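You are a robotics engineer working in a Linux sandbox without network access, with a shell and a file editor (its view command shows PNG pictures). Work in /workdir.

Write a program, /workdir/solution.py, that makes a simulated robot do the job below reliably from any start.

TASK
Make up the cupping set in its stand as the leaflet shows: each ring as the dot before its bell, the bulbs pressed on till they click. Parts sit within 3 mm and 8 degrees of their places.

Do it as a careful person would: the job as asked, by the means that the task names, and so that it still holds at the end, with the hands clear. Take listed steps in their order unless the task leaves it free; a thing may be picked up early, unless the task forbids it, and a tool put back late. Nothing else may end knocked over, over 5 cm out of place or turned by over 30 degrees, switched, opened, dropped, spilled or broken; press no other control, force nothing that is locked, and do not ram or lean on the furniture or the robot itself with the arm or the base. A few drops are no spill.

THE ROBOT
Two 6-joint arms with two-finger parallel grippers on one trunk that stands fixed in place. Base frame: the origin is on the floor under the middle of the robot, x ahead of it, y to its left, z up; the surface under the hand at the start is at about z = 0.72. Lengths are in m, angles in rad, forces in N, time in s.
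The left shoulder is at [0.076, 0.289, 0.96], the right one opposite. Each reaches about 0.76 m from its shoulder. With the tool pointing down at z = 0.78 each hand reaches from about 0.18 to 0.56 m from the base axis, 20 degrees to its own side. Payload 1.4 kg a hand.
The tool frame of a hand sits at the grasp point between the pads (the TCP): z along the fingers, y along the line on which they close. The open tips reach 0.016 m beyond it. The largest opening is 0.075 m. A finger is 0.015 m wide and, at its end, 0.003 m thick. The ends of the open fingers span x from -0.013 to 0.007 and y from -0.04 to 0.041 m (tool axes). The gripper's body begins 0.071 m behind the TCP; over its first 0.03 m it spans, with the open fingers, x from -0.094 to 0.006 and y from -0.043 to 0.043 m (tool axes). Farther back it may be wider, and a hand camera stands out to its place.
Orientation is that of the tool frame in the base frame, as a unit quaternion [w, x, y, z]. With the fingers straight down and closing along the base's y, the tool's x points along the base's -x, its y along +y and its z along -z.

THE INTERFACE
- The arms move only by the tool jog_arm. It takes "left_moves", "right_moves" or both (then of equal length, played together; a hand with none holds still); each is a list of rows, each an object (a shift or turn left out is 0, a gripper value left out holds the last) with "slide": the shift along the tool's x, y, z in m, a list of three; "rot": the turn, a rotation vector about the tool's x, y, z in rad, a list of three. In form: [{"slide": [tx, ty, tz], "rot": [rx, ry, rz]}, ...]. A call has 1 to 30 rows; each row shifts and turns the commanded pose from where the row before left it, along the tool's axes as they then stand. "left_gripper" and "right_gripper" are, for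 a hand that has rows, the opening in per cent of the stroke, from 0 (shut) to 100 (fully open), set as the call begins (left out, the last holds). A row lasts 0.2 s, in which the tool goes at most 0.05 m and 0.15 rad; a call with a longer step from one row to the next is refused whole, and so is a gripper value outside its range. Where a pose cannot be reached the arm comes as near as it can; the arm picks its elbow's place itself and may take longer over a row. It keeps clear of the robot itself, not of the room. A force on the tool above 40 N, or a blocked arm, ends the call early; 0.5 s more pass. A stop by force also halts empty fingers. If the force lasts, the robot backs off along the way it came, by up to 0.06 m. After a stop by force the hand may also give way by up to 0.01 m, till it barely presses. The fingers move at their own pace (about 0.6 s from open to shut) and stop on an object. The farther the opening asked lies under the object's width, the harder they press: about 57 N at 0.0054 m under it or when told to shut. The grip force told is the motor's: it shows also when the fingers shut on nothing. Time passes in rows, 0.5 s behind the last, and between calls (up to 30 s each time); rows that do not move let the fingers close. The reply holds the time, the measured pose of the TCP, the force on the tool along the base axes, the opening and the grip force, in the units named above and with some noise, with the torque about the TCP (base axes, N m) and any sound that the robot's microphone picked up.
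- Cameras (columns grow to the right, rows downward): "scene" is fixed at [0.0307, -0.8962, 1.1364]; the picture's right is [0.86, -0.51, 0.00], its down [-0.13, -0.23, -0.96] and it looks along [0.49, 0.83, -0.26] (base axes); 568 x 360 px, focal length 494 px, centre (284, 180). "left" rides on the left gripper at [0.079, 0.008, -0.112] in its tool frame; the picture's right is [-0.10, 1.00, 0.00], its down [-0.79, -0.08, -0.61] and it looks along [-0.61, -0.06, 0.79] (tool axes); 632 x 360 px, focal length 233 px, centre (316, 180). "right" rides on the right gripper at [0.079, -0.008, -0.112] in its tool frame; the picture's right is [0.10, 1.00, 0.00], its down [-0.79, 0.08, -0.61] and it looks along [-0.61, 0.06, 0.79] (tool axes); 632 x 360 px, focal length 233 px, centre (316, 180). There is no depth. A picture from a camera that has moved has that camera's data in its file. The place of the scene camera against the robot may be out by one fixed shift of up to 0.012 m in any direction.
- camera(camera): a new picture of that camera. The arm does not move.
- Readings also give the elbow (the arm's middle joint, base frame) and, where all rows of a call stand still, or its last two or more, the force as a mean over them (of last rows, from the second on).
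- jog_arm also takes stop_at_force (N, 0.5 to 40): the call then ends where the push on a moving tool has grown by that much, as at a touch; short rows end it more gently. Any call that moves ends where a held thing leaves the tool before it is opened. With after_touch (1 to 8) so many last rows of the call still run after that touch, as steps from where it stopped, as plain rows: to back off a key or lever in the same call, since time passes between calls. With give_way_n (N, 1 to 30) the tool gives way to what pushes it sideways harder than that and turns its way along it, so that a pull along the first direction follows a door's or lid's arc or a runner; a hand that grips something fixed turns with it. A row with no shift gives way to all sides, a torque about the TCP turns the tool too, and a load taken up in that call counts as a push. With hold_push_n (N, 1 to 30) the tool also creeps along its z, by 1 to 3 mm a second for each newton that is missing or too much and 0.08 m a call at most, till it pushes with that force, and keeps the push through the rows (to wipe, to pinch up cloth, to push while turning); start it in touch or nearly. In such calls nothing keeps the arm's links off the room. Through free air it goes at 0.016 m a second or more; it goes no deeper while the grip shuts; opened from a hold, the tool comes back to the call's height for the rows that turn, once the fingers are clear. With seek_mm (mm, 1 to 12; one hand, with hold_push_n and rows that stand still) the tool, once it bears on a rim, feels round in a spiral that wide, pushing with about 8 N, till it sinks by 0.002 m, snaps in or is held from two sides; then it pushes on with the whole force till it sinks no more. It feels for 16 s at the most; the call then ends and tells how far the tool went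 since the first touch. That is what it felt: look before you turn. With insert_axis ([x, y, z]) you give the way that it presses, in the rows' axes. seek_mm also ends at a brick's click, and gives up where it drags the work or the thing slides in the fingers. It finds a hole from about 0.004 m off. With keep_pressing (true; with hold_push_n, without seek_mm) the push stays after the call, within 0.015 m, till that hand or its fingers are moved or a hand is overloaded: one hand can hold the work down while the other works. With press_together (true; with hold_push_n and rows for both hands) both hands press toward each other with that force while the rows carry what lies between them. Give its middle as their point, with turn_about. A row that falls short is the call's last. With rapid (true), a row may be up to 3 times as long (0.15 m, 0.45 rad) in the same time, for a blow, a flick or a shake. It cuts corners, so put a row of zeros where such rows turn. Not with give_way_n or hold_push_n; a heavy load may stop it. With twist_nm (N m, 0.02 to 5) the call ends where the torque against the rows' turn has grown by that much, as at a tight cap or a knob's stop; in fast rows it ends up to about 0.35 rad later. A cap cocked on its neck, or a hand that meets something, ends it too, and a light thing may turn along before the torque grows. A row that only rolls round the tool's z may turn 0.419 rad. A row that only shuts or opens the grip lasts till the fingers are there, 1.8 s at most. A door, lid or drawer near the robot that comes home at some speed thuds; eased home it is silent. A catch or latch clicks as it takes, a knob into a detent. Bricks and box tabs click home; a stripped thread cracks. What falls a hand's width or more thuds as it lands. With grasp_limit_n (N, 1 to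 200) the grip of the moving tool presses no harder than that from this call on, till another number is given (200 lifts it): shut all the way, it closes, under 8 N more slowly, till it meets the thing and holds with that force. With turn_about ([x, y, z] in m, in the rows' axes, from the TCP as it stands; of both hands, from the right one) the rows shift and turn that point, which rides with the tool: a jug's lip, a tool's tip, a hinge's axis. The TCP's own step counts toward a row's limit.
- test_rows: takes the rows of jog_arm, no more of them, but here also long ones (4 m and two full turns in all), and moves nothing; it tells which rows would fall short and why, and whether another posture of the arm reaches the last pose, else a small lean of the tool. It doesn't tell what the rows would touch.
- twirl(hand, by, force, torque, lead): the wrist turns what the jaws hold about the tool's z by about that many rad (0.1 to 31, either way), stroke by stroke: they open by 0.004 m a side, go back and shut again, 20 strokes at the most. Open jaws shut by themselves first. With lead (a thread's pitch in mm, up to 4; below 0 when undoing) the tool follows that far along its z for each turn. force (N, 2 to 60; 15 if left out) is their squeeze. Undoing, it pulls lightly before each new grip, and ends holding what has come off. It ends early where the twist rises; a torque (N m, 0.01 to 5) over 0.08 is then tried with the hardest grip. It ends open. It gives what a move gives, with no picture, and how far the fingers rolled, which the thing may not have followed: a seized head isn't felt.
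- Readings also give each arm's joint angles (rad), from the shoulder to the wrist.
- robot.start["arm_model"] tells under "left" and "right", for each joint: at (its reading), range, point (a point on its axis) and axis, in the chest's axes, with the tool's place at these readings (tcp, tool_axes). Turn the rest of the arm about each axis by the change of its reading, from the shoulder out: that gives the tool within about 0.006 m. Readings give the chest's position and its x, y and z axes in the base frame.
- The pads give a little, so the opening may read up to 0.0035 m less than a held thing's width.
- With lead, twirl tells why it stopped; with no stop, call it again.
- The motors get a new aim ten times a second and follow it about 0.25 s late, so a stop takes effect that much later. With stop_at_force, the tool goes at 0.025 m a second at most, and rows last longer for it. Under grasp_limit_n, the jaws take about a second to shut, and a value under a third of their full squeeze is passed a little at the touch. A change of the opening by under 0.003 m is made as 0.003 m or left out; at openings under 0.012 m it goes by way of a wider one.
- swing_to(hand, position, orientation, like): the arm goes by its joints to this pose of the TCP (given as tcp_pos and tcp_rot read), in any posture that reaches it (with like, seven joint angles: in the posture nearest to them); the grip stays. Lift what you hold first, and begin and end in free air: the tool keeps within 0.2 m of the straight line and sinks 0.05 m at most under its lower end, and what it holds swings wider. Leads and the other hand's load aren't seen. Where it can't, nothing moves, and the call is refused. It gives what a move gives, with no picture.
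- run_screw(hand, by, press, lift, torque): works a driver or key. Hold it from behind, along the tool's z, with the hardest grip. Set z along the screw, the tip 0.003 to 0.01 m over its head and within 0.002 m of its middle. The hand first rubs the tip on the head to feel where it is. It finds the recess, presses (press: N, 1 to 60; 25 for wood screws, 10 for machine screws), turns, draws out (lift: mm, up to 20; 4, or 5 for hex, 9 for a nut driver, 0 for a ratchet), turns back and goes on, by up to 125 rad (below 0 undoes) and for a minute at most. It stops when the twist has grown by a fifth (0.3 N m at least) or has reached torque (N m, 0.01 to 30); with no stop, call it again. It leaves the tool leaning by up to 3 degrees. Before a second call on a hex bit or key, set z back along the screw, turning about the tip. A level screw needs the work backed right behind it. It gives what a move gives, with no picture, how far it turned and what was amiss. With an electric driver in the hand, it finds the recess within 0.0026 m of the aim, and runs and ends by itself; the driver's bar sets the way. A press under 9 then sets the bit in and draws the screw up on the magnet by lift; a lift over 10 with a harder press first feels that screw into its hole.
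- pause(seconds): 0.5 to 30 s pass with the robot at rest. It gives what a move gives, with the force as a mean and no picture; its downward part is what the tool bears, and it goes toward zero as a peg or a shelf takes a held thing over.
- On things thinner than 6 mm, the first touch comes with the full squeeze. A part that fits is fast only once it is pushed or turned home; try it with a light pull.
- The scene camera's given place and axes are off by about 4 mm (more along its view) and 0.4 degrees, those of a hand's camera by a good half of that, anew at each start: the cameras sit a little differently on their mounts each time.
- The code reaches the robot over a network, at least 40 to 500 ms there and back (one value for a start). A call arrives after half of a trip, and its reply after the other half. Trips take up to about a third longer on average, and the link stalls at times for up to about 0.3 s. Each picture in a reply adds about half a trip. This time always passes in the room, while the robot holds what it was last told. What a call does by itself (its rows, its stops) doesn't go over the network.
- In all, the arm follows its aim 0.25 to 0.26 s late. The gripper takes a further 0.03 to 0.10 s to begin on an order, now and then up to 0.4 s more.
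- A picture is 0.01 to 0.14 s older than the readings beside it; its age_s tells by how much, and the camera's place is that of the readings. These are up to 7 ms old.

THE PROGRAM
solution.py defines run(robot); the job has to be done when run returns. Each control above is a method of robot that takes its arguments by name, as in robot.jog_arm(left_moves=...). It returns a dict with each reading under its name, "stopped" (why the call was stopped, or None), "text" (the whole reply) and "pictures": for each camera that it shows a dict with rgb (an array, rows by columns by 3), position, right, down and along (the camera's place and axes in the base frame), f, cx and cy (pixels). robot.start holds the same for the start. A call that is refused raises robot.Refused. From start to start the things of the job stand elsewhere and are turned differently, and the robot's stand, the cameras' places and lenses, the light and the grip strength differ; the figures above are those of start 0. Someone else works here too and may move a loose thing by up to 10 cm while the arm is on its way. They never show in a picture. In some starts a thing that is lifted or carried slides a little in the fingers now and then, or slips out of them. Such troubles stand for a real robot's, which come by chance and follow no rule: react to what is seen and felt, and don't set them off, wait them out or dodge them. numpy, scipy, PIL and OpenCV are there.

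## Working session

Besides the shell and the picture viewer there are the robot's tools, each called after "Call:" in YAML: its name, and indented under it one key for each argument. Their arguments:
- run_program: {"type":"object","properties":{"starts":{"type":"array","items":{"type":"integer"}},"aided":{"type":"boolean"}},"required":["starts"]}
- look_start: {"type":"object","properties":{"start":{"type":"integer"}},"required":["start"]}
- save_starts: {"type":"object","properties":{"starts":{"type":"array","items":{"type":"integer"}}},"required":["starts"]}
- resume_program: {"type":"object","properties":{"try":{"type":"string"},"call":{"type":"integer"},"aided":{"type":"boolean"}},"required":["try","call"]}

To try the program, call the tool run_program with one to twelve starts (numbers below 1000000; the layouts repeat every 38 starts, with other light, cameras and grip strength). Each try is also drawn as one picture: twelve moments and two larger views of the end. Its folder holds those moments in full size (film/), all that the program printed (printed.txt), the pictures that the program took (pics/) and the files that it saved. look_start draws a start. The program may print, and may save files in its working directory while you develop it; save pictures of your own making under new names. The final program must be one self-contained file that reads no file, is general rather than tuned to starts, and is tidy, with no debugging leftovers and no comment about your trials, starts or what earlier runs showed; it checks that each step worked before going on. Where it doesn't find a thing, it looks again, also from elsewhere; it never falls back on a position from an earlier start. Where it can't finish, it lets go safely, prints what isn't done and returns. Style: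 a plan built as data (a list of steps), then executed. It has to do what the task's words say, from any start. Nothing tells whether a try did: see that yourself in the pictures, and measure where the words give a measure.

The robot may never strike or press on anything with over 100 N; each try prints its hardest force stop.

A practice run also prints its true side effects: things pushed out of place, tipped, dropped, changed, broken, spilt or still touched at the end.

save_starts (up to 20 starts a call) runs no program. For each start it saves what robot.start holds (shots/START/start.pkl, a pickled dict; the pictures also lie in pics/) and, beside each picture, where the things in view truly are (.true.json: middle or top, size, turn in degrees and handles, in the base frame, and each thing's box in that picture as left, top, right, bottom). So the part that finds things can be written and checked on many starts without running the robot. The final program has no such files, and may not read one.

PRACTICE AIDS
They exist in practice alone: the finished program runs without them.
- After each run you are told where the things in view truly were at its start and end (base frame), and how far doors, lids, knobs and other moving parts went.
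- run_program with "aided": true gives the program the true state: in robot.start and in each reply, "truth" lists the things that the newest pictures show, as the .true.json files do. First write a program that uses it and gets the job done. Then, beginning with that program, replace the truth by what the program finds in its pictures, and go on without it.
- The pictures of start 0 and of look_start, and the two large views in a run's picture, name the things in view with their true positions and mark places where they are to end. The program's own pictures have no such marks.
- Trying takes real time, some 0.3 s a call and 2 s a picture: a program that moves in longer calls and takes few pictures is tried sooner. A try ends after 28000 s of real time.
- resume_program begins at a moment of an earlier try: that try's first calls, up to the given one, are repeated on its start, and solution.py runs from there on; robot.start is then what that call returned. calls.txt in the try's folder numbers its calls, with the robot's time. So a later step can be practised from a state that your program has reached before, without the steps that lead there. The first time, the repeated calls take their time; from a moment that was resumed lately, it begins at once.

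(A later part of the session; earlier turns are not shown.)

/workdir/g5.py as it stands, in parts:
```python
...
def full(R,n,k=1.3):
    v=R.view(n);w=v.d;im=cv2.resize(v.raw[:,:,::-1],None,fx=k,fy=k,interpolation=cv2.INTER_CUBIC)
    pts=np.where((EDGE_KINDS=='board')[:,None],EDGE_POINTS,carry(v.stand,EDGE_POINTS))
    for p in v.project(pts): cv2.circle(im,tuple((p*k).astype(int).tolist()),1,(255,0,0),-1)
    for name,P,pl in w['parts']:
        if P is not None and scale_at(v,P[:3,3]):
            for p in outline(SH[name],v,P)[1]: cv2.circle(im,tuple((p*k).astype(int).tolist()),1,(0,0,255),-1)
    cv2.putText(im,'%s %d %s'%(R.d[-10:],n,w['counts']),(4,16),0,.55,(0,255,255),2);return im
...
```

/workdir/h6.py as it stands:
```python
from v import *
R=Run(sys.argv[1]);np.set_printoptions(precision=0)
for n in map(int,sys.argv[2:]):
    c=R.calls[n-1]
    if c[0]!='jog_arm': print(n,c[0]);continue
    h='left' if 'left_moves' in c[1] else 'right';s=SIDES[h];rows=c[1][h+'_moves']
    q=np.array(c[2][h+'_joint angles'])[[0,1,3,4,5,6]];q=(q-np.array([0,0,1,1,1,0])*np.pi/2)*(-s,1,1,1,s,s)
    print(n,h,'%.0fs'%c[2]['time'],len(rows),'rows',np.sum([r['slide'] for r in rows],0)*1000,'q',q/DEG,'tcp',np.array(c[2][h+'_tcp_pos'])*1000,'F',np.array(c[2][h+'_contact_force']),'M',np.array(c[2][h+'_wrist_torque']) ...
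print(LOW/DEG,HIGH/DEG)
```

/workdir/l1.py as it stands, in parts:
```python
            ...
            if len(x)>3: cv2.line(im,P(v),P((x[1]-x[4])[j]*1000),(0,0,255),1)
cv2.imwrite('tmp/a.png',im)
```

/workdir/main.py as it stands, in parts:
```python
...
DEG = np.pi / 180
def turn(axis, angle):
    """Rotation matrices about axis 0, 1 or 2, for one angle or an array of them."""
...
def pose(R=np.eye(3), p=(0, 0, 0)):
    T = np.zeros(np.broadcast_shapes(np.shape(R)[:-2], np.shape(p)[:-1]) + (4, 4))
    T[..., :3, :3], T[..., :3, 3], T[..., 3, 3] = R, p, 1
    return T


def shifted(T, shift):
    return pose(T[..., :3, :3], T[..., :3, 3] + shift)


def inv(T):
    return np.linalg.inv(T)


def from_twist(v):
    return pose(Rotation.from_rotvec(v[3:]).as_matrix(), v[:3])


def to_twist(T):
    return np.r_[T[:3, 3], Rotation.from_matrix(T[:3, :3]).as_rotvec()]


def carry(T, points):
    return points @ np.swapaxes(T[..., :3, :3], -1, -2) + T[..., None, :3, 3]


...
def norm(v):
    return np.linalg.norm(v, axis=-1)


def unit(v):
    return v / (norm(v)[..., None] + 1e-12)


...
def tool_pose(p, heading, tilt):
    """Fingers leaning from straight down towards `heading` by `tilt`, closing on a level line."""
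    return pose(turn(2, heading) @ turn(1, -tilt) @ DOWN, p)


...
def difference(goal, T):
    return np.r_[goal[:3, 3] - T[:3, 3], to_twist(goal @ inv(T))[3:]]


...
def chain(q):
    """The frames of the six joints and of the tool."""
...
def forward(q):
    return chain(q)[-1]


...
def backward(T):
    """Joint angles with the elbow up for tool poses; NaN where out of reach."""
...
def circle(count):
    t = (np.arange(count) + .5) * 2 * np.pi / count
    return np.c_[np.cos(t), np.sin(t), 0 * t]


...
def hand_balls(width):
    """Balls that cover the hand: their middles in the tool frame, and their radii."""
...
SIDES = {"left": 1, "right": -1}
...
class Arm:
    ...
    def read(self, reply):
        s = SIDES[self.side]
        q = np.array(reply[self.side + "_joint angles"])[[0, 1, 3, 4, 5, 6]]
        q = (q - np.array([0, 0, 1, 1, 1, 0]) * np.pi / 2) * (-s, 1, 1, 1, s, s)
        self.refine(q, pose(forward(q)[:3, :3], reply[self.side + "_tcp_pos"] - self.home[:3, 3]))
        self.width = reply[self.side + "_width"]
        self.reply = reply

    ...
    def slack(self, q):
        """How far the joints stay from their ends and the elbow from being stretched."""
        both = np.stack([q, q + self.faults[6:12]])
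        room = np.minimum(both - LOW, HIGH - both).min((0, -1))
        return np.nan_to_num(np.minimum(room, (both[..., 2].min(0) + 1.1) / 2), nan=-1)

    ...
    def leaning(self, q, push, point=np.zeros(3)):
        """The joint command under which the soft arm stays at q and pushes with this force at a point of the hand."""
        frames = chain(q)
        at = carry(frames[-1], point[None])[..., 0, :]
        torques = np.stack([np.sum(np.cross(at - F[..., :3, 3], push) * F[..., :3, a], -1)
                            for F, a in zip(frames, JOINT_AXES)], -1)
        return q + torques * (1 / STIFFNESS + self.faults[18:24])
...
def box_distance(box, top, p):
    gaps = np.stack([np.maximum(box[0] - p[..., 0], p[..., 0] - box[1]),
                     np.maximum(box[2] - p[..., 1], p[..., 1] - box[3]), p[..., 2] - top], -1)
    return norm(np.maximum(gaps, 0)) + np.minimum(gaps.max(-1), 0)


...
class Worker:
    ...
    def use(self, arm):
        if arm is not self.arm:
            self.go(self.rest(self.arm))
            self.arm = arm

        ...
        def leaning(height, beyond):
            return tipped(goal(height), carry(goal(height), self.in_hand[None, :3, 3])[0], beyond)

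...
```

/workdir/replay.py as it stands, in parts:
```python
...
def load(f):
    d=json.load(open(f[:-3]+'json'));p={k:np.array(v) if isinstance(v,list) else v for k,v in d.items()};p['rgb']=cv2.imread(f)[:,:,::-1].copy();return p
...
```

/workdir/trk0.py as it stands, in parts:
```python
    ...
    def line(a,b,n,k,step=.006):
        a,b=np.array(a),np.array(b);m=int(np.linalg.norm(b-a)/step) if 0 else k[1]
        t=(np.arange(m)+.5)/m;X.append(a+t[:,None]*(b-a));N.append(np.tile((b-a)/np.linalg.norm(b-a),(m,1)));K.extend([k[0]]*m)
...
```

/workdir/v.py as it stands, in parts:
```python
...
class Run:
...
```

```bash
cd /workdir && cat > h8.py <<'E'
from v import *
np.set_printoptions(precision=2)
foot=np.array([.02,0,.03])
def off(q,F):
    class A: faults=FAULT_USUAL
    c=Arm.leaning(A,q,-F*UP,foot);d=difference(forward(c),forward(q));return c-q,norm(d[:3]),norm(d[3:])
print(off(np.array([46,47,3,-111,0,-3])*DEG,23));print(off(np.array([46,47,3,-111,0,-3])*DEG,20))
print(off(np.array([-13,23,34,-99,-2,-2])*DEG,32))
for r in (.43,.48,.52,.565):
    for lean in (0,10,20,30,40,50):
        q=backward(tool_pose((r,0,.8275-.96),0,lean*DEG))
        if not np.isnan(q).any():
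            foot=forward(q)[:3,:3].T@(-.029*UP)+(0,0,.008);o=off(q,32);print(r,lean,'q2 %.0f'%(q[2]/DEG),o[0][1:4],'%.3f %.2f'%o[1:])
E
python h8.py; grep -h "press\|snap" runs/018_start*/out.txt | cut -c1-140 | head -20; grep -h "press\|snap" runs/021_start1/out.txt | cut -c1-120 | sed -n '1,22p'
```

```text
(array([ 0.  ,  0.19,  0.12,  0.43, -0.  ,  0.01]), np.float64(0.25665169538924604), np.float64(0.7453416600274747))
(array([ 0.  ,  0.17,  0.11,  0.38, -0.  ,  0.  ]), np.float64(0.22562783144661003), np.float64(0.6481222247973049))
(array([ 0.  ,  0.19,  0.13,  0.39,  0.01, -0.  ]), np.float64(0.21377725763204872), np.float64(0.7076035824144341))
0.43 0 q2 -26 [ 0.18  0.08 -0.13] 0.099 0.14
0.43 10 q2 -8 [ 0.18  0.1  -0.  ] 0.110 0.28
0.43 20 q2 7 [0.18 0.11 0.13] 0.137 0.42
0.43 30 q2 21 [0.18 0.12 0.25] 0.171 0.56
0.43 40 q2 33 [0.18 0.13 0.37] 0.206 0.68
0.43 50 q2 43 [0.18 0.14 0.47] 0.236 0.79
0.48 0 q2 -70 [ 0.2   0.09 -0.13] 0.119 0.16
0.48 10 q2 -30 [ 0.2  0.1 -0. ] 0.129 0.31
0.48 20 q2 -10 [0.2  0.12 0.13] 0.154 0.45
0.48 30 q2 6 [0.21 0.13 0.25] 0.187 0.59
0.48 40 q2 19 [0.21 0.14 0.37] 0.221 0.71
0.48 50 q2 30 [0.21 0.14 0.47] 0.253 0.82
0.52 10 q2 -65 [ 0.22  0.1  -0.  ] 0.144 0.33
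0.52 20 q2 -28 [0.22 0.12 0.13] 0.169 0.47
0.52 30 q2 -9 [0.22 0.13 0.25] 0.201 0.61
0.52 40 q2 6 [0.22 0.14 0.37] 0.235 0.73
0.52 50 q2 19 [0.22 0.15 0.47] 0.268 0.85
0.565 20 q2 -71 [0.24 0.12 0.13] 0.183 0.49
0.565 30 q2 -29 [0.24 0.14 0.25] 0.218 0.63
0.565 40 q2 -10 [0.24 0.15 0.37] 0.253 0.76
0.565 50 q2 5 [0.24 0.15 0.47] 0.286 0.87
491 774s   press 4 [ 0.1 -1.4  1.9] [0.2 0.1 4.1] [-0.1 -0.2 -0.3]
492 776s   press 8 [ 0.5 -1.2  3.2] [ 1.  -0.4  7.9] [-0.2 -0.3 -0.2]
493 778s   press 12 [ 1.1 -0.4  4.5] [-1.  -1.4 12.2] [ 0.2 -0.7 -0.1]
494 780s   call heard: snap
494 780s   press 16 [1.8 0.1 6.5] [-0.7  1.  16.4] [ 0.2 -0.8 -0.1]
495 782s   press 20 [3.  1.1 8. ] [-0.8  0.4 20.2] [ 0.7 -1.4 -0.2]
496 784s   press 24 [ 4.6  2.7 11.1] [ 0.2  0.3 24.5] [ 0.9 -1.4  0.1]
497 786s   press 28 [ 6.9  3.7 16.6] [-1.4 -0.7 26.7] [ 1.2 -2.  -0. ]
498 788s   press 32 [13.7 11.  39.1] [ 0.1  2.1 24.1] [ 3.6 -3.6 -0. ]
506 800s   press 4 [ 9.4  7.4 12.4] [-0.3 -0.1  0.1] [ 1.5 -1.9  0.2]
507 802s   press 8 [16.9 13.7 22.6] [1.  1.1 3.4] [ 2.9 -3.6  0.1]
508 804s   press 12 [17.1 14.4 23.8] [-1.  -1.3  4.6] [ 3.2 -3.8 -0. ]
509 806s   press 16 [17.3 14.3 25.4] [-1.9 -1.2  9.3] [ 3.6 -3.9 -0.1]
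510 808s   press 20 [17.5 14.3 26.8] [ 1.7  2.5 14.6] [ 3.7 -3.6 -0.1]
511 810s   press 24 [19.1 15.2 27.6] [-1.8 -0.8 17.2] [ 4.2 -4.3 -0.1]
512 812s   press 28 [21.  16.6 30.4] [ 0.6  1.4 23.4] [ 4.4 -4.5 -0.3]
513 814s   press 32 [22.2 16.7 32.5] [ 0.9  1.3 26.8] [ 4.5 -4.6 -0.2]
523 828s   press 4 [ 9.5  8.8 16.1] [-4.3 -2.5  0.5] [ 1.9 -2.4  0.1]
524 830s   press 8 [14.5 13.6 22.6] [-2.2 -2.1  2.4] [ 3.  -3.4  0.5]
525 832s   press 12 [14.9 14.1 24.2] [-6.4 -4.6  6.7] [ 3.4 -3.6  0.3]
579 947s   press 8 [-0.1  0.3  2.3] [1.5 1.1 8.2] 0.0344
580 949s   press 11 [-0.   1.2  2.8] [ 4.7  3.6 10.9] 0.0344
581 951s   press 14 [0.4 1.4 4.3] [ 0.9  1.1 13.1] 0.0344
582 952s   call heard: snap
582 952s   press 17 [0.5 1.5 5.8] [ 0.5  1.  17. ] 0.0344
624 1023s   press 8 [-1.5  1.3  1.5] [ 3.2 -0.8  6.7] 0.035
625 1025s   press 11 [-0.5  1.   3. ] [ 0.3 -0.1 10.2] 0.035
626 1027s   press 14 [1.  0.8 4. ] [-1.  -0.2 14. ] 0.035
627 1029s   press 17 [1.3 0.8 5.4] [-0.4 -0.1 17. ] 0.035
628 1031s   press 20 [ 4.3 -0.   7.3] [-0.1 -0.2 18.6] 0.035
629 1033s   press 23 [ 5.6 -0.8  9.9] [ 0.3 -0.4 20.9] 0.035
630 1034s   press 26 [ 7.2 -1.1 13. ] [ 0.4  1.1 23.1] 0.035
631 1036s   press 29 [ 7.8 -1.1 13.8] [ 0.2  0.  25.3] 0.035
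632 1038s   call heard: snap
632 1038s   press 32 [ 7.2 -1.2 14.7] [-1.   0.3 27.4] 0.035
707 1143s   press 8 [2.5 5.4 2.8] [-6.9 -6.7  6.2] 0.0347
708 1145s   press 11 [3.  6.1 3.7] [-3.6 -4.5 10. ] 0.0347
709 1147s   press 14 [3.9 7.1 5.1] [-5.3 -3.9 13.6] 0.0347
710 1149s   press 17 [4.1 7.5 6.7] [-0.1 -2.2 15.9] 0.0347
711 1151s   press 20 [5.4 9.1 9.7] [-1.1 -0.4 19.2] 0.0347
712 1153s   press 23 [ 5.4 10.2 10.9] [-1.7 -1.  22.4] 0.0347
713 1155s   press 26 [ 6.5 11.5 16.3] [-1.2 -0.3 24.6] 0.0347
```

```bash
cd /workdir && for s in 0 1 18 22; do echo "start $s"; awk '/=====/{p=($4=="yellow"||$4=="green"||$4=="blue"||$4=="purple"); if(p) printf "\n%s %s %s %s:", $4,$6,$9,$10} p&&/bears/{gsub(/.*bears/,""); printf "%s", $0} p&&/SETBACK/{printf " SETBACK"}' runs/021_start$s/out.txt; echo; done; for s in 0 1 9 15 18 22; do echo "start $s"; awk '/=====/{p=($5=="bell"||$4=="oil"||$4=="mushroom"); if(p) printf "\n%s %s:", $4,$5} p&&/landed/{gsub(/.*landed/,""); printf " L%s", $0}  p&&/bears/{gsub(/.*bears/,""); printf " B%s", $0} p&&/SETBACK/{printf " SETBACK"}' runs/021_start$s/out.txt | cut -c1-200; echo; done
```

```text
start 0

yellow left 18/28 20/-14: [ -1.4   0.8 -13.6] [-0.7  0.9  1.8]
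green right 0/21 0/-34: [ -2.2  -1.9 -11.8] [ -1.1  -1.5 -12. ] [-2.   1.5 -5.6] [-2.3 -1.6 -6.4] [0.  1.1 1.3]
blue right 0/12 0/-34: [ -1.2   0.1 -21. ] SETBACK
start 1

yellow left 0/38 0/-29: SETBACK
yellow left 0/38 0/-29: [0.2 0.3 1.4]
green left 0/13 0/-34: [-0.1  0.6 -2.7]
blue left 0/-34 0/-34: [-0.   0.   0.5]
purple left 2/-24 10/-34: [-1.8  2.  -8.8] [-0.9  0.5 -0.3]
start 18

yellow left 10/-33 10/-36: [-2.   0.8 -6.8] [-2.8  1.6 -8.8] [ -1.2   1.  -10. ] [-1.7  0.8 -3.1]
purple right 0/35 0/-34: [-1.1 -0.3 -2.5]
blue right 5/-6 5/-35: [ -1.5  -0.7 -13.1] [ -1.3  -0.5 -10.9] [ -1.7   0.2 -16.2] [ -0.3  -1.2 -25.1] [ -3.7   0.3 -18.6] [ -2.1  -0.7 -25.9] [ -3.1  -0.9 -25.8] [ -2.7   1.  -15.4] [ -2.9   0.3 -20.2] SETBACK
start 22

yellow left 0/2 0/-27: [-0.4  1.  -9.1] [-0.1  0.5 -9.6] [-1.3 -0.3 -9.8] [ -0.    0.8 -10. ] [ 1.3 -0.8 -9.9] [-1.   0.  -9.9] [-1.  -0.4  1.6]
green left 0/10 0/-34: SETBACK SETBACK
start 0

oil bottle: SETBACK B [2.8 0.7 2.3]
oil bottle: SETBACK B [-0.6  0.1  0.3]
oil bottle: SETBACK B [-0.1 -1.2  3.9]
oil bottle:
oil bottle: L [-1.7  1.9  1.5] B [ 9.1 10.2 -3.4]
mushroom left: SETBACK
mushroom left:
mushroom left: B [-0.3  0.7  2.1]
mushroom left:
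mushroom left: L [-2.7  3.  -1.4] B [-0.2 -1.3 -0.4]
large bell: L [-1.8 -0.4  0.2] B [3.  1.1 4.3]
medium bell: L [-3.1 -2.3 -0.4] B [1.  0.4 0.5]
tiny bell: L [-3.2  1.7 -0.9] B [ 2.  -1.9  3.5]
small bell: L [-3.3 -0.6 -0.4] B [-0.1  0.  -0.5]

start 1

oil bottle: L [-2.1  0.7  1.7] B [  4.   -1.4 -13.1] L [-2.1  1.6  1.1] B [  3.1  -0.8 -13.3] L [-2.4  2.3  1.4] B [  2.1   0.3 -13.2] L [-3.5  0.5  1.9] B [  1.6  -0.4 -13.2] L [-1.7  0.7  2.4] B [  
mushroom left: L [-1.8  1.6  0.9] B [-0.7  0.5 -0.3]
tiny bell: L [-1.8  0.4  0.6] B [ 1.9 -2.   1.1]
large bell: L [-1.4 -0.6  2. ] B [ 0.8  1.1 -1.2]
medium bell: L [-1.6 -0.8  1.6] B [ 3.4  3.7 -5.5] L [-0.7 -0.2  2.8] B [6.8 7.  2.1]
small bell: L [-4.8  1.   2.5] B [-4.4  0.8 -2.2]

start 9

medium bell: B [-5.9 -5.6 -2.8]
oil bottle: L [-0.4 -0.3  4.2] B [ 7.3  4.2 -8.4] L [ 0.3 -0.6  2.5] B [ 7.6  4.2 -8.4] L [-2.2 -0.3 -0. ] B [ 9.   6.1 -8.9] L [-1.9 -2.6  1.1] B [ 7.3  4.  -8.8] L [-0.7  1.5  0.5] B [ 2.9  2.4 -7.6
oil bottle: SETBACK B [-0.2 -1.6  0.9]
oil bottle: SETBACK B [-0.7 -0.6  2.2]
oil bottle: SETBACK B [-1.3 -0.   2.5]
oil bottle: SETBACK

start 15

oil bottle: L [-1.4  1.1  0.6] B [  6.1  -1.4 -10.7] L [-0.7 -1.7  0.7] B [  6.8  -3.8 -10.9] L [-2.2  0.1  3. ] B [ 3.6 -1.8 -9.7] L [-1.5 -1.8  1. ] B [  9.1  -5.8 -11.4] L [-0.3  1.7  3.5] B [ 3.4 
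oil bottle: SETBACK B [2.1 0.  3.2]
oil bottle: SETBACK B [ 0.2 -0.2  3.4]
oil bottle: SETBACK
oil bottle: SETBACK

start 18

oil bottle: SETBACK B [-2.   0.5  5.6]
oil bottle: SETBACK B [0.8 0.9 1.3]
oil bottle: SETBACK B [-2.2  0.4  1.6]
oil bottle: L [-0.9 -1.1  1.2] B [ 5.5 -3.1 -2. ]
mushroom right: L [-1.4 -2.2  0.4] B [ 1.  -0.6 -4.4] L [-6.6 -1.5  1. ] B [-2.2 -1.6  0.5]
large bell: L [-2.8 -1.1 -0.5] B [ 0.9  0.4 -3. ]
tiny bell: L [-2.2  0.7  2.6] B [-0.6  0.  -1.8]
medium bell: L [-1.8 -1.4 -0.2] B [ 3.  1. -4.] L [-4.  -2.5  0.3] B [ 3.1  0.6 -4.2] L [-0.8 -0.3  0.8] B [ 3.2 -0.  -4. ] L [-3.2 -1.9  0.8] B [ 2.2  1.3 -3.8] L [-2.1 -0.6  0.8] B [ 3.8  1.7 -3.7] 
small bell: L [-3.8 -0.8  3.7] B [-1.9 -0.2 -3.2]

start 22

oil bottle: L [-2.5  1.4  4.2] B [ 0.9 -0.1  1.6]
mushroom left: L [-2.7  1.7  1.1] B [-0.5  0.9 -1.2]
tiny bell: L [-1.6  1.8  1.1] B [ 1.9 -1.5  2.9]
large bell: L [-1.9  0.   3.5] B [0.  0.3 1.4]
small bell: L [-0.1  3.2  0.1] B [ 0.1 -2.4  2.4]
medium bell: L [-2.1  2.4  0.8] B [-2.   1.7 -2.4]
```

```bash
cd /workdir && grep -h "call " runs/021_start*/out.txt | sed 's/^[0-9]* [0-9]*s *//' | cut -c1-130 | sed 's/[0-9.]\+/N/g' | sort | uniq -c | sort -rn | head; grep "robot's body" runs/0[12]*_start*/out.txt | cut -c1-250 | head
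```

```text
      6 call right hand out of reach, approached as far as the arm can: row N (row N: the arm would meet the robot's body; short by N 
      2 call heard: snap
      2 Traceback (most recent call last):
      1 call stopped in row N (right hand): the arm was blocked; the commanded pose is now the measured one
      1 call right hand out of reach, approached as far as the arm can: row N (row N: the arm would meet the robot's body; short by N m
      1 call right hand out of reach, approached as far as the arm can: row N (row N: joint N at its end (N is at the shoulder); short b
runs/018_start1/out.txt:772 1344s   call left hand out of reach, approached as far as the arm can: row 13 (row 13: the arm would meet the robot's body; short by 0.013 m and 0.052 rad)
runs/021_start9/out.txt:461 885s   call right hand out of reach, approached as far as the arm can: row 1 (row 1: the arm would meet the robot's body; short by 0.007 m and 0.0 rad)
runs/021_start9/out.txt:462 886s   call right hand out of reach, approached as far as the arm can: row 1 (row 1: the arm would meet the robot's body; short by 0.01 m and 0.0 rad)
runs/021_start9/out.txt:464 887s   call right hand out of reach, approached as far as the arm can: row 1 (row 1: the arm would meet the robot's body; short by 0.024 m and 0.0 rad)
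runs/021_start9/out.txt:465 888s   call right hand out of reach, approached as far as the arm can: row 1 (row 1: the arm would meet the robot's body; short by 0.025 m and 0.0 rad)
runs/021_start9/out.txt:466 889s   call right hand out of reach, approached as far as the arm can: row 1 (row 1: the arm would meet the robot's body; short by 0.025 m and 0.0 rad)
runs/021_start9/out.txt:467 889s   call right hand out of reach, approached as far as the arm can: row 1 (row 1: the arm would meet the robot's body; short by 0.024 m and 0.0 rad)
runs/021_start9/out.txt:468 890s   call right hand out of reach, approached as far as the arm can: row 1 (row 1: the arm would meet the robot's body; short by 0.025 m and 0.0 rad)
```

```bash
cd /workdir && python h6.py 021_start9 459 460 461 464 468; python h6.py 018_start1 772; grep "short by" runs/021_start*/out.txt | grep joint | cut -c1-250; cat > h9.py <<'E'
from v import *
np.set_printoptions(precision=0)
L=[]
for d in glob.glob('runs/02[01]_start*')+glob.glob('runs/018_*'):
    R=Run(d[5:])
    for n,c in enumerate(R.calls):
        if c[0]=='jog_arm':
            h='left' if 'left_moves' in c[1] else 'right';s=SIDES[h]
            q=np.array(c[2][h+'_joint angles'])[[0,1,3,4,5,6]];q=(q-np.array([0,0,1,1,1,0])*np.pi/2)*(-s,1,1,1,s,s)
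            F=chain(q);home=np.array((.06,.3*s,.96));pts=[(F[k][:3,3]+home)*(1,s,1)*1000 for k in (3,4,6)]
            cam=(carry(F[6],np.array([[.087,0,-.121]]))[0]+home)*(1,s,1)*1000
            L.append((min(np.hypot(*p[:2]) for p in pts+[cam]),d[5:],n+1,*pts,cam))
L.sort(key=lambda x:x[0]);seen=set()
for x in L:
    k=(x[1],x[2]//15)
    if k not in seen and len(seen)<10: seen.add(k);print('%.0f'%x[0],*x[1:])
E
python h9.py
```

```text
459 right 884s 3 rows [10. -1. 23.] q [ 20. -10.  69. -85.   2.   1.] tcp [ 262. -219.  805.] F [-3. -1.  3.] M [-0.  1.  0.] w 43.7
460 camera
461 right 885s 2 rows [ 6.  5. 14.] q [ 20.  -9.  69. -85.   2.   1.] tcp [ 263. -219.  804.] F [-1.  0.  1.] M [0. 0. 0.] w 43.7
464 right 887s 2 rows [20. 11. 42.] q [ 20.  -9.  69. -85.   2.   1.] tcp [ 263. -219.  804.] F [-0.  0.  1.] M [-0. -0.  0.] w 43.7
468 right 890s 2 rows [20. 12. 42.] q [ 20.  -9.  69. -85.   2.   1.] tcp [ 263. -219.  804.] F [0. 1. 0.] M [-0.  0.  0.] w 43.7
[-143.  -88.  -88. -178.  -88. -118.] [143. 118.  85.  -2.  88. 118.]
772 left 1344s 18 rows [139. 137.  -6.] q [ -9. -23.  46. -25.  -4. -12.] tcp [192. 277. 922.] F [ 0. -2. -0.] M [-1.  0.  0.] w 0.0
[-143.  -88.  -88. -178.  -88. -118.] [143. 118.  85.  -2.  88. 118.]
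runs/021_start1/out.txt:882 1446s   call right hand out of reach, approached as far as the arm can: row 20 (row 20: joint 4 at its end (1 is at the shoulder); short by 0.005 m and 0.035 rad)
174 021_start1 1038 [ 231.   48. 1154.] [ 242.   33. 1082.] [232.  24. 911.] [ 144.   97. 1007.]
176 018_start1 757 [ 229.  -77. 1146.] [ 230.  -80. 1072.] [208. -49. 904.] [ 172.   36. 1022.]
177 021_start15 381 [ 229.   46. 1140.] [ 240.   29. 1069.] [240.  21. 897.] [149.  95. 989.]
177 021_start15 346 [ 230.   46. 1140.] [ 241.   29. 1069.] [240.  22. 897.] [149.  95. 989.]
178 018_start1 671 [ 229.  -74. 1152.] [ 231.  -77. 1079.] [209. -48. 910.] [ 174.   38. 1027.]
178 021_start15 287 [ 231.   46. 1139.] [ 242.   29. 1068.] [241.  21. 896.] [150.  95. 988.]
179 021_start15 226 [ 232.   46. 1139.] [ 243.   28. 1068.] [243.  20. 896.] [152.  94. 987.]
180 021_start9 444 [ 291.  -16. 1143.] [ 295.  -21. 1069.] [267. -10. 900.] [ 178.   28. 1013.]
180 018_start1 54 [ 235.   46. 1139.] [ 247.   29. 1068.] [246.  20. 896.] [154.  93. 988.]
183 021_start9 326 [ 249.   24. 1134.] [ 258.   10. 1062.] [252.  12. 890.] [164.  81. 989.]
```

```bash
cd /workdir && cat > e22.py <<'E'
from main import *
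import pickle
def run(robot):
    W=Worker(robot);rng=np.random.default_rng(0);out=[]
    for arm in W.arms:
        s=SIDES[arm.side];n=0
        while n<450:
            p=np.array([rng.uniform(.12,.36),rng.uniform(-.15,.42)*s,rng.uniform(.73,.92)])-arm.home[:3,3]
            T=tool_pose(p,np.arctan2(p[1],p[0])+rng.normal()*.9,rng.uniform(-40,65)*DEG)@pose(turn(2,rng.normal()*.3))
            q=backward(T)
            if not arm.slack(q)>.03: continue
            n+=1
            path=forward(np.linspace(arm.q,q,9));path[0]=arm.command
            rows=[to_twist(inv(a)@b) for a,b in zip(path,path[1:])]
            try: text=robot.test_rows(**{arm.side+'_moves':[{'slide':m[:3].tolist(),'rot':m[3:].tolist()} for m in rows]})['text']
            except robot.Refused as e: text='REFUSED '+str(e)
            out.append((arm.side,q,text))
    pickle.dump(out,open('body.pkl','wb'))
E
cp solution.py solution_wrapper.py; cat > solution.py <<'E'
import sys; sys.path.insert(0,'/workdir')
import e22
def run(robot): e22.run(robot)
E
```

```text
(no output)
```

Call:
run_program:
  starts: [0]
  aided: true

```text
start 0: the program ran to its end; ended at 71 s after 902 calls; force stops 0; side effects: none; picture: runs/022_start0/film.png
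truly, at the start (base frame, m): tiny cupping bell middle [0.49, 0.116, 0.759], turned -70.0 degrees; size ring middle [0.355, 0.016, 0.731], turned 131.0 degrees; small cupping bell middle [0.547, 0.14, 0.759], turned -90.0 degrees; size ring middle [0.311, -0.097, 0.725], turned 90.0 degrees; medium cupping bell middle [0.555, -0.26, 0.759], turned -90.0 degrees; size ring middle [0.296, -0.037, 0.725], turned 108.0 degrees; large cupping bell middle [0.478, -0.26, 0.759], turned -90.0 degrees; size ring middle [0.295, -0.159, 0.725], turned 162.0 degrees; glide oil bottle middle [0.613, -0.173, 0.771], turned -79.0 degrees; jade mushroom middle [0.623, 0.072, 0.753], turned -147.0 degrees; suction bulb middle [0.406, 0.238, 0.736], turned -102.0 degrees; suction bulb middle [0.37, 0.091, 0.744], turned 2.0 degrees; suction bulb middle [0.417, -0.241, 0.744], turned 77.0 degrees; suction bulb middle [0.411, -0.343, 0.736], turned -145.0 degrees; cupping stand middle [0.51, -0.06, 0.74], turned -90.0 degrees; parts board middle [0.515, -0.06, 0.73], turned -90.0 degrees
truly, at the end (base frame, m): tiny cupping bell middle [0.49, 0.116, 0.759], turned -70.0 degrees; size ring middle [0.355, 0.016, 0.731], turned 131.0 degrees; small cupping bell middle [0.547, 0.14, 0.759], turned -90.0 degrees; size ring middle [0.311, -0.097, 0.725], turned 90.0 degrees; medium cupping bell middle [0.555, -0.26, 0.759], turned -90.0 degrees; size ring middle [0.296, -0.037, 0.725], turned 108.0 degrees; large cupping bell middle [0.478, -0.26, 0.759], turned -90.0 degrees; size ring middle [0.295, -0.159, 0.725], turned 162.0 degrees; glide oil bottle middle [0.613, -0.173, 0.771], turned -79.0 degrees; jade mushroom middle [0.623, 0.072, 0.753], turned -147.0 degrees; suction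 bulb middle [0.406, 0.238, 0.736], turned -102.0 degrees; suction bulb middle [0.37, 0.091, 0.744], turned 2.0 degrees; suction bulb middle [0.417, -0.241, 0.744], turned 77.0 degrees; suction bulb middle [0.411, -0.343, 0.736], turned -145.0 degrees; yellow toner plug middle [0.392, -0.384, 0.726], turned 90.0 degrees; purple toner plug middle [0.392, -0.427, 0.726], turned 90.0 degrees
```

```bash
cd /workdir && cp solution_wrapper.py solution.py && cat > h10.py <<'E'
from main import *
import pickle,re,collections
import matplotlib;matplotlib.use('Agg');import matplotlib.pyplot as plt
out=pickle.load(open('runs/022_start0/body.pkl','rb'))
C=collections.Counter(re.sub(r'[\d.]+','N',t)[:150] for _,_,t in out)
for k,v in C.most_common(6): print(v,k)
fig,ax=plt.subplots(1,3,figsize=(17,6))
for side,q,t in out:
    s=SIDES[side];T=shifted(forward(q),(.06,.3*s,.96));cam=carry(T,np.array([[.087,0,-.121]]))[0]*(1,s,1);wr=carry(T,np.array([[-.044,0,-.166]]))[0]*(1,s,1)
    c='r' if 'body' in t else 'g' if 'short' not in t else 'b'
    ax[0].plot(cam[0],cam[1],c+'.');ax[1].plot(wr[0],wr[1],c+'.');ax[2].plot(np.hypot(cam[0]-.06,cam[1]-.3),cam[2],c+'.')
for a in ax: a.grid();a.set_aspect('equal')
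plt.tight_layout();plt.savefig('tmp/a.png',dpi=80)
E
rm -f tmp/a.png; python h10.py
```

```text
Traceback (most recent call last):
  File "/workdir/h10.py", line 3, in <module>
    import matplotlib;matplotlib.use('Agg');import matplotlib.pyplot as plt
    ^^^^^^^^^^^^^^^^^
ModuleNotFoundError: No module named 'matplotlib'
```

View /workdir/tmp/a.png

```text
The path /workdir/tmp/a.png does not exist. Please provide a valid path.
```

```bash
cd /workdir && cat > plot.py <<'E'
import numpy as np,cv2
def scatter(panels,f='/workdir/tmp/a.png',S=520):
    ims=[]
    for title,xy,cols in panels:
        xy=np.array(xy,float);lo,hi=xy.min(0),xy.max(0);span=(hi-lo)*1.08+1e-9;lo=lo-.04*(hi-lo);im=np.full((S,S,3),255,np.uint8)
        to=lambda p:(int((p[0]-lo[0])/span[0]*S),int(S-(p[1]-lo[1])/span[1]*S))
        for k in (0,1):
            st=10**np.floor(np.log10(span[k]/3));st*=5 if span[k]/st>20 else 2 if span[k]/st>10 else 1
            for g in np.arange(np.ceil(lo[k]/st),(lo[k]+span[k])/st)*st:
                p=to((g,g));cv2.line(im,*(((p[0],0),(p[0],S)) if k==0 else ((0,p[1]),(S,p[1]))),(220,220,220));cv2.putText(im,'%g'%round(g,4),(p[0]+2,S-4) if k==0 else (2,p[1]-2),0,.38,(0,0,0))
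        for p,c in zip(xy,cols): cv2.circle(im,to(p),2,{'r':(0,0,255),'g':(0,160,0),'b':(255,0,0),'k':(0,0,0)}[c],-1)
        cv2.putText(im,title,(50,14),0,.5,(0,0,0));ims.append(im)
    cv2.imwrite(f,np.hstack(ims))
E
cat > h10.py <<'E'
from main import *
import pickle,re,collections,plot
out=pickle.load(open('runs/022_start0/body.pkl','rb'))
C=collections.Counter(re.sub(r'[\d.]+','N',t)[:130] for _,_,t in out)
for k,v in C.most_common(4): print(v,k)
A,B,D,cols=[],[],[],[]
for side,q,t in out:
    s=SIDES[side];T=shifted(forward(q),(.06,.3*s,.96));cam=carry(T,np.array([[.087,0,-.121]]))[0]*(1,s,1);wr=carry(T,np.array([[-.044,0,-.166]]))[0]*(1,s,1)
    cols.append('r' if 'body' in t else 'g' if 'short' not in t else 'b')
    A.append(cam[:2]);B.append(wr[:2]);D.append((np.hypot(cam[0]-.06,cam[1]-.3),cam[2]))
plot.scatter([('camera xy',A,cols),('wrist xy',B,cols),('camera r,z',D,cols)])
E
rm -f tmp/a.png; python h10.py
```

```text
579 every row is in reach
86 right hand would fall short: row N (row N: the arm would meet the robot's body; short by N m and N rad; no clear posture reaches t
75 left hand would fall short: row N (row N: the arm would meet the robot's body; short by N m and N rad; no clear posture reaches th
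53 right hand would fall short: row N, N (row N: the arm would meet the robot's body; short by N m and N rad; no clear posture reache
```

View /workdir/tmp/a.png

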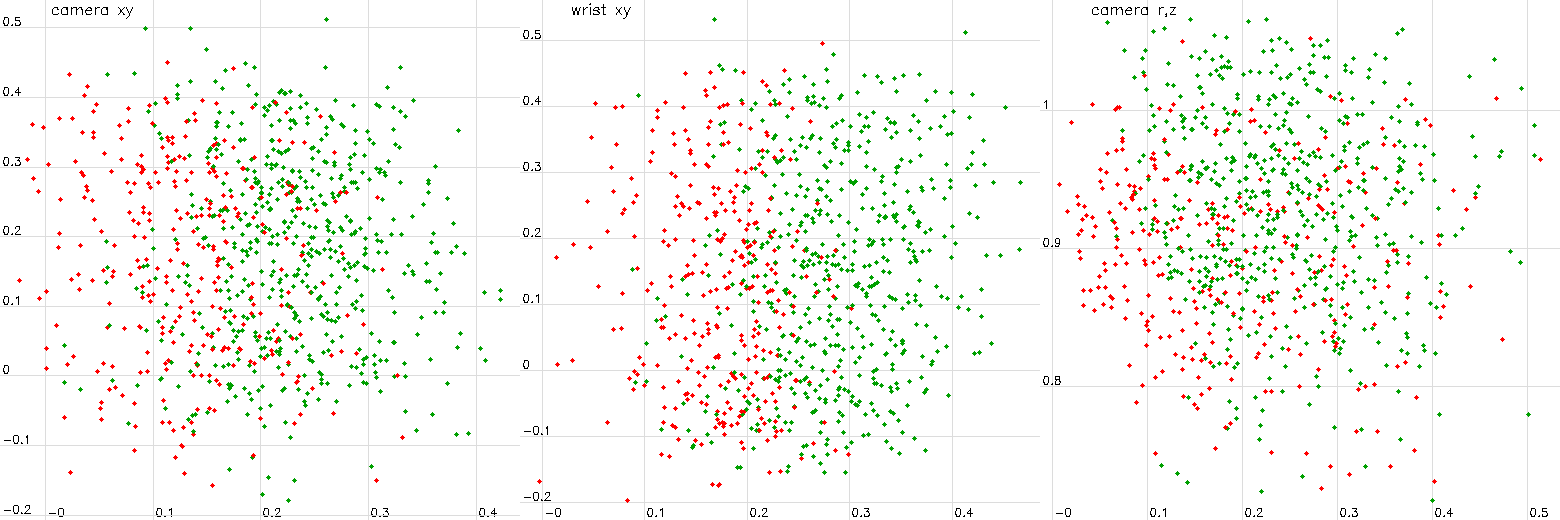

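```bash
cd /workdir && cat > h10.py <<'E'
from main import *
import pickle,re,collections,plot
out=pickle.load(open('runs/022_start0/body.pkl','rb'))
pts,rad=hand_balls(.075);P=[];bad=[]
for side,q,t in out:
    s=SIDES[side];T=shifted(forward(q),(.06,.3*s,.96));P.append(carry(T,pts)*(1,s,1));bad.append('body' in t)
P=np.array(P);bad=np.array(bad)
# free space: all ball centres of good poses; suspects: for bad poses, the ball furthest from any good ball
from scipy.spatial import cKDTree
G=P[~bad].reshape(-1,3);tree=cKDTree(G);d=tree.query(P[bad].reshape(-1,3))[0].reshape(bad.sum(),-1);S=P[bad][np.arange(bad.sum()),d.argmax(1)]
G=G[G[:,0]<.3][::12];al=np.vstack([G,S]);cols=['g']*len(G)+['r']*len(S)
plot.scatter([('xy',al[:,:2],cols),('xz',al[:,::2],cols),('yz',al[:,1:],cols)])
E
rm -f tmp/a.png; python h10.py
```

```text
(no output)
```

View /workdir/tmp/a.png

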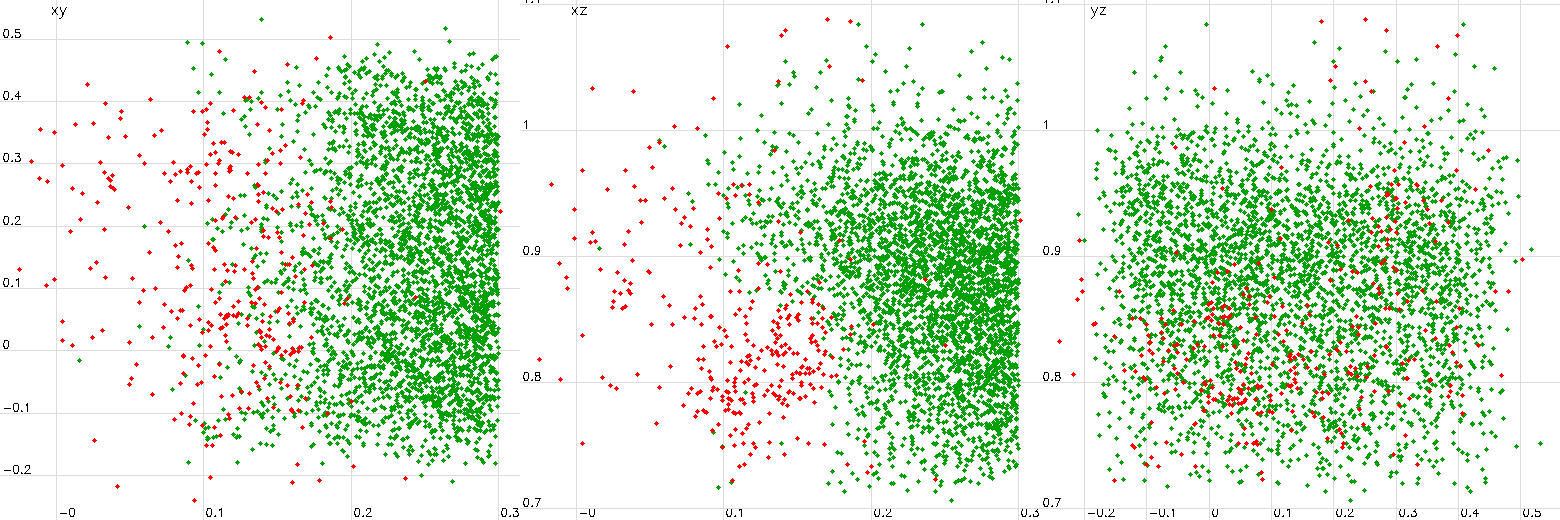

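```bash
cd /workdir && cat > h10.py <<'E'
from main import *
import pickle,re,collections,plot
out=pickle.load(open('runs/022_start0/body.pkl','rb'))
C=np.array([(.087,0,-.121),(-.044,0,-.15),(-.084,0,-.078),(0,0,0),(-.044,0,-.21)]);r=np.array([.025,.034,.035,.04,.034])
D=[];cols=[]
for side,q,t in out:
    p=carry(forward(q),C);a=(box_distance((-1,.10,-1,1),-.10,p)-r).min();b=(norm(p[:,:2])-r).min()
    D.append((min(a,.1),min(b,.2)));cols.append('r' if 'body' in t else 'g')
plot.scatter([('box vs cyl',D,cols)],S=700)
E
rm -f tmp/a.png; python h10.py
```

```text
(no output)
```

View /workdir/tmp/a.png

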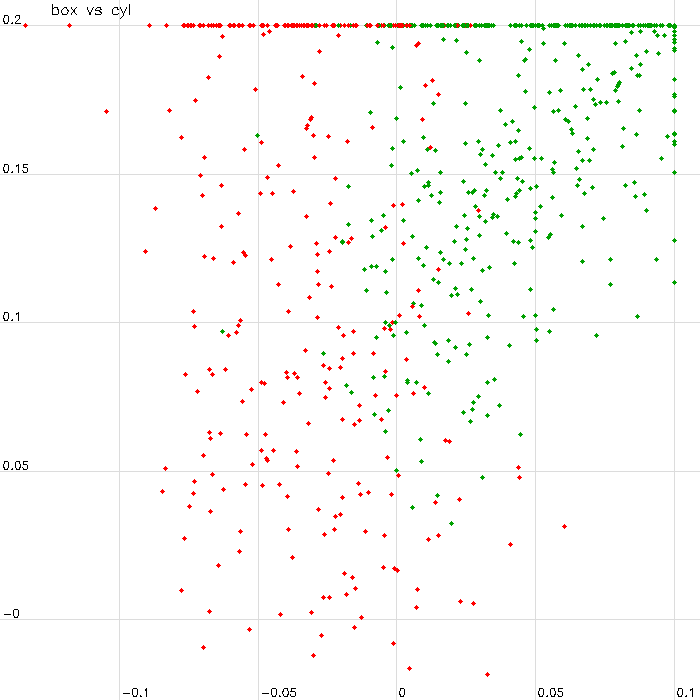

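```bash
cd /workdir; cat > h11.py <<'E'
from v import *
import re
for d in sys.argv[1:]:
    R=Run(d);ring=False
    for l in open(R.d+'/out.txt'):
        if '=====' in l: ring=' ring ' in l or ' bulb ' in l
        if ring and 'bears' in l:
            n=int(l.split()[0]);C=[];k=n-2
            while R.calls[k][0]=='jog_arm': C.insert(0,R.calls[k]);k-=1
            h='left' if 'left_moves' in C[0][1] else 'right'
            first=next(i for i,c in enumerate(C) if c[1][h+'_moves'][-1]['slide']==[0,0,0]) if any(c[1][h+'_moves'][-1]['slide']==[0,0,0] for c in C) else None
            if not first: continue
            p0=np.array(C[first-1][2][h+'_tcp_pos']);out=unit((p0-(.06,.3*SIDES[h],0))*(1,1,0));F=np.array([out,np.cross(UP,out),UP])
            print(d[4:],n,first,*[F@(np.array(c[2][h+'_tcp_pos'])-p0)*1000 for c in C[first:]],l.split('bears')[1].strip())
E
python h11.py 021_start0 021_start1 021_start18 021_start22 | head -48
```

```text
start0 522 2 [-0.1  0.1 -5.2] [ 1.4  0.5 -8.8] [  1.1   0.2 -11.8] [ -1.4   0.8 -13.6]
start0 534 4 [-1.3 -0.2 -8.3] [ -0.3   0.2 -15.7] [ -0.7  -0.  -20.5] [-0.7  0.9  1.8]
start0 566 3 [ 0.8  0.6 -7.1] [  0.8   0.1 -14.3] [  2.    1.4 -15.1] [ -2.2  -1.9 -11.8]
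start0 577 4 [ 1.   1.1 -3.6] [ 1.6  0.7 -3.5] [ -1.1  -1.5 -12. ]
start0 587 2 [ 0.4 -0.4 -9. ] [  0.3  -1.3 -11.7] [  0.2  -1.6 -12. ] [-2.   1.5 -5.6]
start0 595 1 [ 1.5 -0.5 -3.5] [ 2.9 -1.2 -3.3] [-2.3 -1.6 -6.4]
start0 605 3 [ 1.2  0.6 -4.6] [  0.5   0.5 -11.2] [0.  1.1 1.3]
start0 637 4 [ 1.  -0.4 -5.2] [ 0.5 -0.7 -6.4] [ -1.2   0.1 -21. ]
start1 447 1 [ 0.4  0.7 -9.7] [ -0.3   0.3 -19.3] [  0.9   0.1 -26.5] [  0.4  -0.1 -28.6] [0.2 0.3 1.4]
start1 476 1 [-0.3 -1.5 -9.8] [ -0.7  -1.3 -20.6] [  0.8  -1.4 -25.4] [  0.7  -1.6 -25.7] [-0.1  0.6 -2.7]
start1 506 2 [ 0.8  0.4 -7.8] [  0.8   0.2 -15.7] [  1.5   0.6 -20.8] [  1.    0.3 -26.5] [-0.   0.   0.5]
start1 537 1 [ 2.  -0.2 -7.2] [  1.5   1.1 -14.4] [  2.    1.3 -18.1] [  2.    1.2 -18.6] [-1.8  2.  -8.8]
start1 547 3 [-0.7 -1.3 -8.6] [ -0.1  -0.3 -13.6] [-0.9  0.5 -0.3]
start1 577 2 [-0.7  0.1 -8.4] [ -0.3  -0.2 -16. ] [ -0.   -0.6 -17.9] [-0.9 -0.5  0.1]
start1 612 1 [-0.6  1.1 -7.2] [ 6.7  0.5 -6.9] [ -9.3   1.5 -11.7]
start1 622 2 [ 2.2 -0.5 -6.1] [  2.3   0.  -14.5] [  3.4   0.2 -15.3] [-3.8  1.8 -1.7]
start1 667 4 [ 3.3  1.  -1.6] [ -3.3  -2.5 -11.7]
start1 677 3 [-0.2  0.2 -7.7] [ 1.8  0.5 -8.4] [-1.6 -2.5 -6.3]
start1 685 2 [ 1.3 -0.7 -2.7] [-2.3 -1.1 -7.3]
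start1 696 4 [-1.3  0.6 -6.8] [-1.   0.8 -9.4] [-0.5 -0.4 -5.2]
start1 705 2 [ 1.5 -1.  -4.9] [ 2.7 -1.  -4.8] [-3.1 -1.3 -2.9]
start1 727 4 [ 2.   2.  -2.5] [-1.2 -2.2 -5.1]
start1 737 4 [ 2.1 -1.8 -1.2] [-0.8 -1.6 -5.7]
start1 747 4 [ 1.4  0.5 -1. ] [-2.2 -0.9 -8.4]
start1 755 2 [ 2.1  1.1 -1.7] [ -2.3  -1.9 -10.8]
start1 770 3 [ 0.5  1.  -3. ] [-0.1 -1.  -1.9]
start1 827 4 [ 2.3 -1.1  0.4] [ -2.9  -2.1 -17.2]
start1 836 3 [ 0.9  0.5 -1.2] [ -1.8  -1.4 -14.6]
start1 848 4 [ 0.4 -1.4 -5.4] [  1.2  -1.7 -11.2] [  1.8  -1.6 -12.9] [-0.9 -1.8 -1.5]
start1 868 4 [ 1.   0.8 -2.4] [0.7 2.9 0.2]
start1 928 4 [ 2.1 -0.2 -4.9] [ 3.7  1.  -4.7] [  0.3  -3.  -10.5]
start1 938 4 [ 1.6 -0.1 -2.9] [  4.8  -1.4 -10.8]
start1 949 4 [-1.8 -0.  -7.8] [ 0.8  0.1 -8.4] [  3.2  -1.9 -10.6]
start1 960 4 [ 0.7  1.1 -4.2] [ 2.7  1.2 -4.6] [ 3.4 -3.3 -9.9]
start1 971 4 [ 1.8  1.4 -3.2] [ 2.   1.5 -3.5] [  2.7  -1.4 -10.7]
start1 982 4 [ 2.6 -1.3 -5.3] [ 3.5 -0.  -4.8] [  2.4  -2.5 -10.1]
start1 993 4 [ 1.7 -0.8 -3.1] [ 2.5 -0.6 -3.1] [  3.7  -1.8 -10.5]
start1 1004 4 [ 1.7  0.7 -3.3] [ 3.   1.2 -3. ] [  2.9  -1.8 -11. ]
start1 1015 4 [-0.5 -0.1 -5.4] [ 0.5  0.4 -5. ] [  4.6  -0.1 -10.2]
start1 1030 4 [-0.1  0.1 -3.1] [ 9.7 -0.2 -1.3]
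start1 1091 4 [ 0.6 -0.3 -6.6] [ 0.9 -0.4 -7.1] [ 4.9 -0.7 -9.1]
start1 1101 4 [ 1.4 -0.4 -2.7] [ 4.1 -0.2 -9.7]
start1 1112 4 [ 0.1 -0.2 -5.8] [ 0.2  0.7 -6. ] [  5.4  -1.9 -10.1]
start1 1122 4 [ 2.3  0.6 -2.5] [ 3.4 -1.1 -9.6]
start1 1133 4 [ 1.  -1.  -3.2] [ 0.8 -0.3 -3. ] [ 4.2 -0.7 -9.7]
start1 1144 4 [ 0.2  0.9 -6.5] [ 0.1  1.6 -8.8] [ 3.6 -1.4 -9.9]
start1 1154 4 [ 1.6 -0.1 -2.1] [  4.6  -1.7 -11.8]
start1 1165 4 [ 0.1  0.7 -5.8] [ 0.9  0.4 -5.9] [ 3.6 -0.  -9.8]
```

```bash
cd /workdir && cat > h12.py <<'E'
from v import *
import plot
np.set_printoptions(precision=1)
def series(d):
    R=Run(d);start=pickle.load(open('shots/%d/start.pkl'%(int(d.split('start')[1])),'rb'))
    class Rob: pass
    Rob.start=start;arms={h:Arm(Rob,h) for h in SIDES};out={h:[] for h in SIDES}
    for n,c in enumerate(R.calls):
        if c[0]!='jog_arm': continue
        h='left' if 'left_moves' in c[1] else 'right';a=arms[h];q0=a.q.copy();c0=backward(a.command);last=c0;prev=c0
        for r in c[1][h+'_moves']:
            a.command=a.command@from_twist(np.r_[r['slide'],r.get('rot',(0,0,0))])
        a.read(c[2]);short=c[2]['stopped'] or any('out of reach' in k for k in c[2])
        if short: a.command=forward(a.q);continue
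        c1=backward(a.command);out[h].append((n+1,q0,a.q.copy(),c0,c1,len(c[1][h+'_moves']),np.array(c[2][h+'_contact_force'])))
    return out
if __name__=='__main__':
    o=series(sys.argv[1])[sys.argv[2]];o=[x for x in o if not np.isnan(x[3]+x[4]).any() and norm(x[6])<7]
    P=[]
    for j in (0,1,2,3):
        P.append(('j%d: moved vs cmd-reading'%j,[(np.clip((x[2]-x[1])[j]*1000,-60,60),np.clip((x[4]-x[2])[j]*1000,-60,60)) for x in o],['r' if x[0]<o[len(o)//2][0] else 'b' for x in o]))
    plot.scatter(P,S=420)
E
rm -f tmp/a.png; python h12.py 021_start1 right
```

```text
(no output)
```

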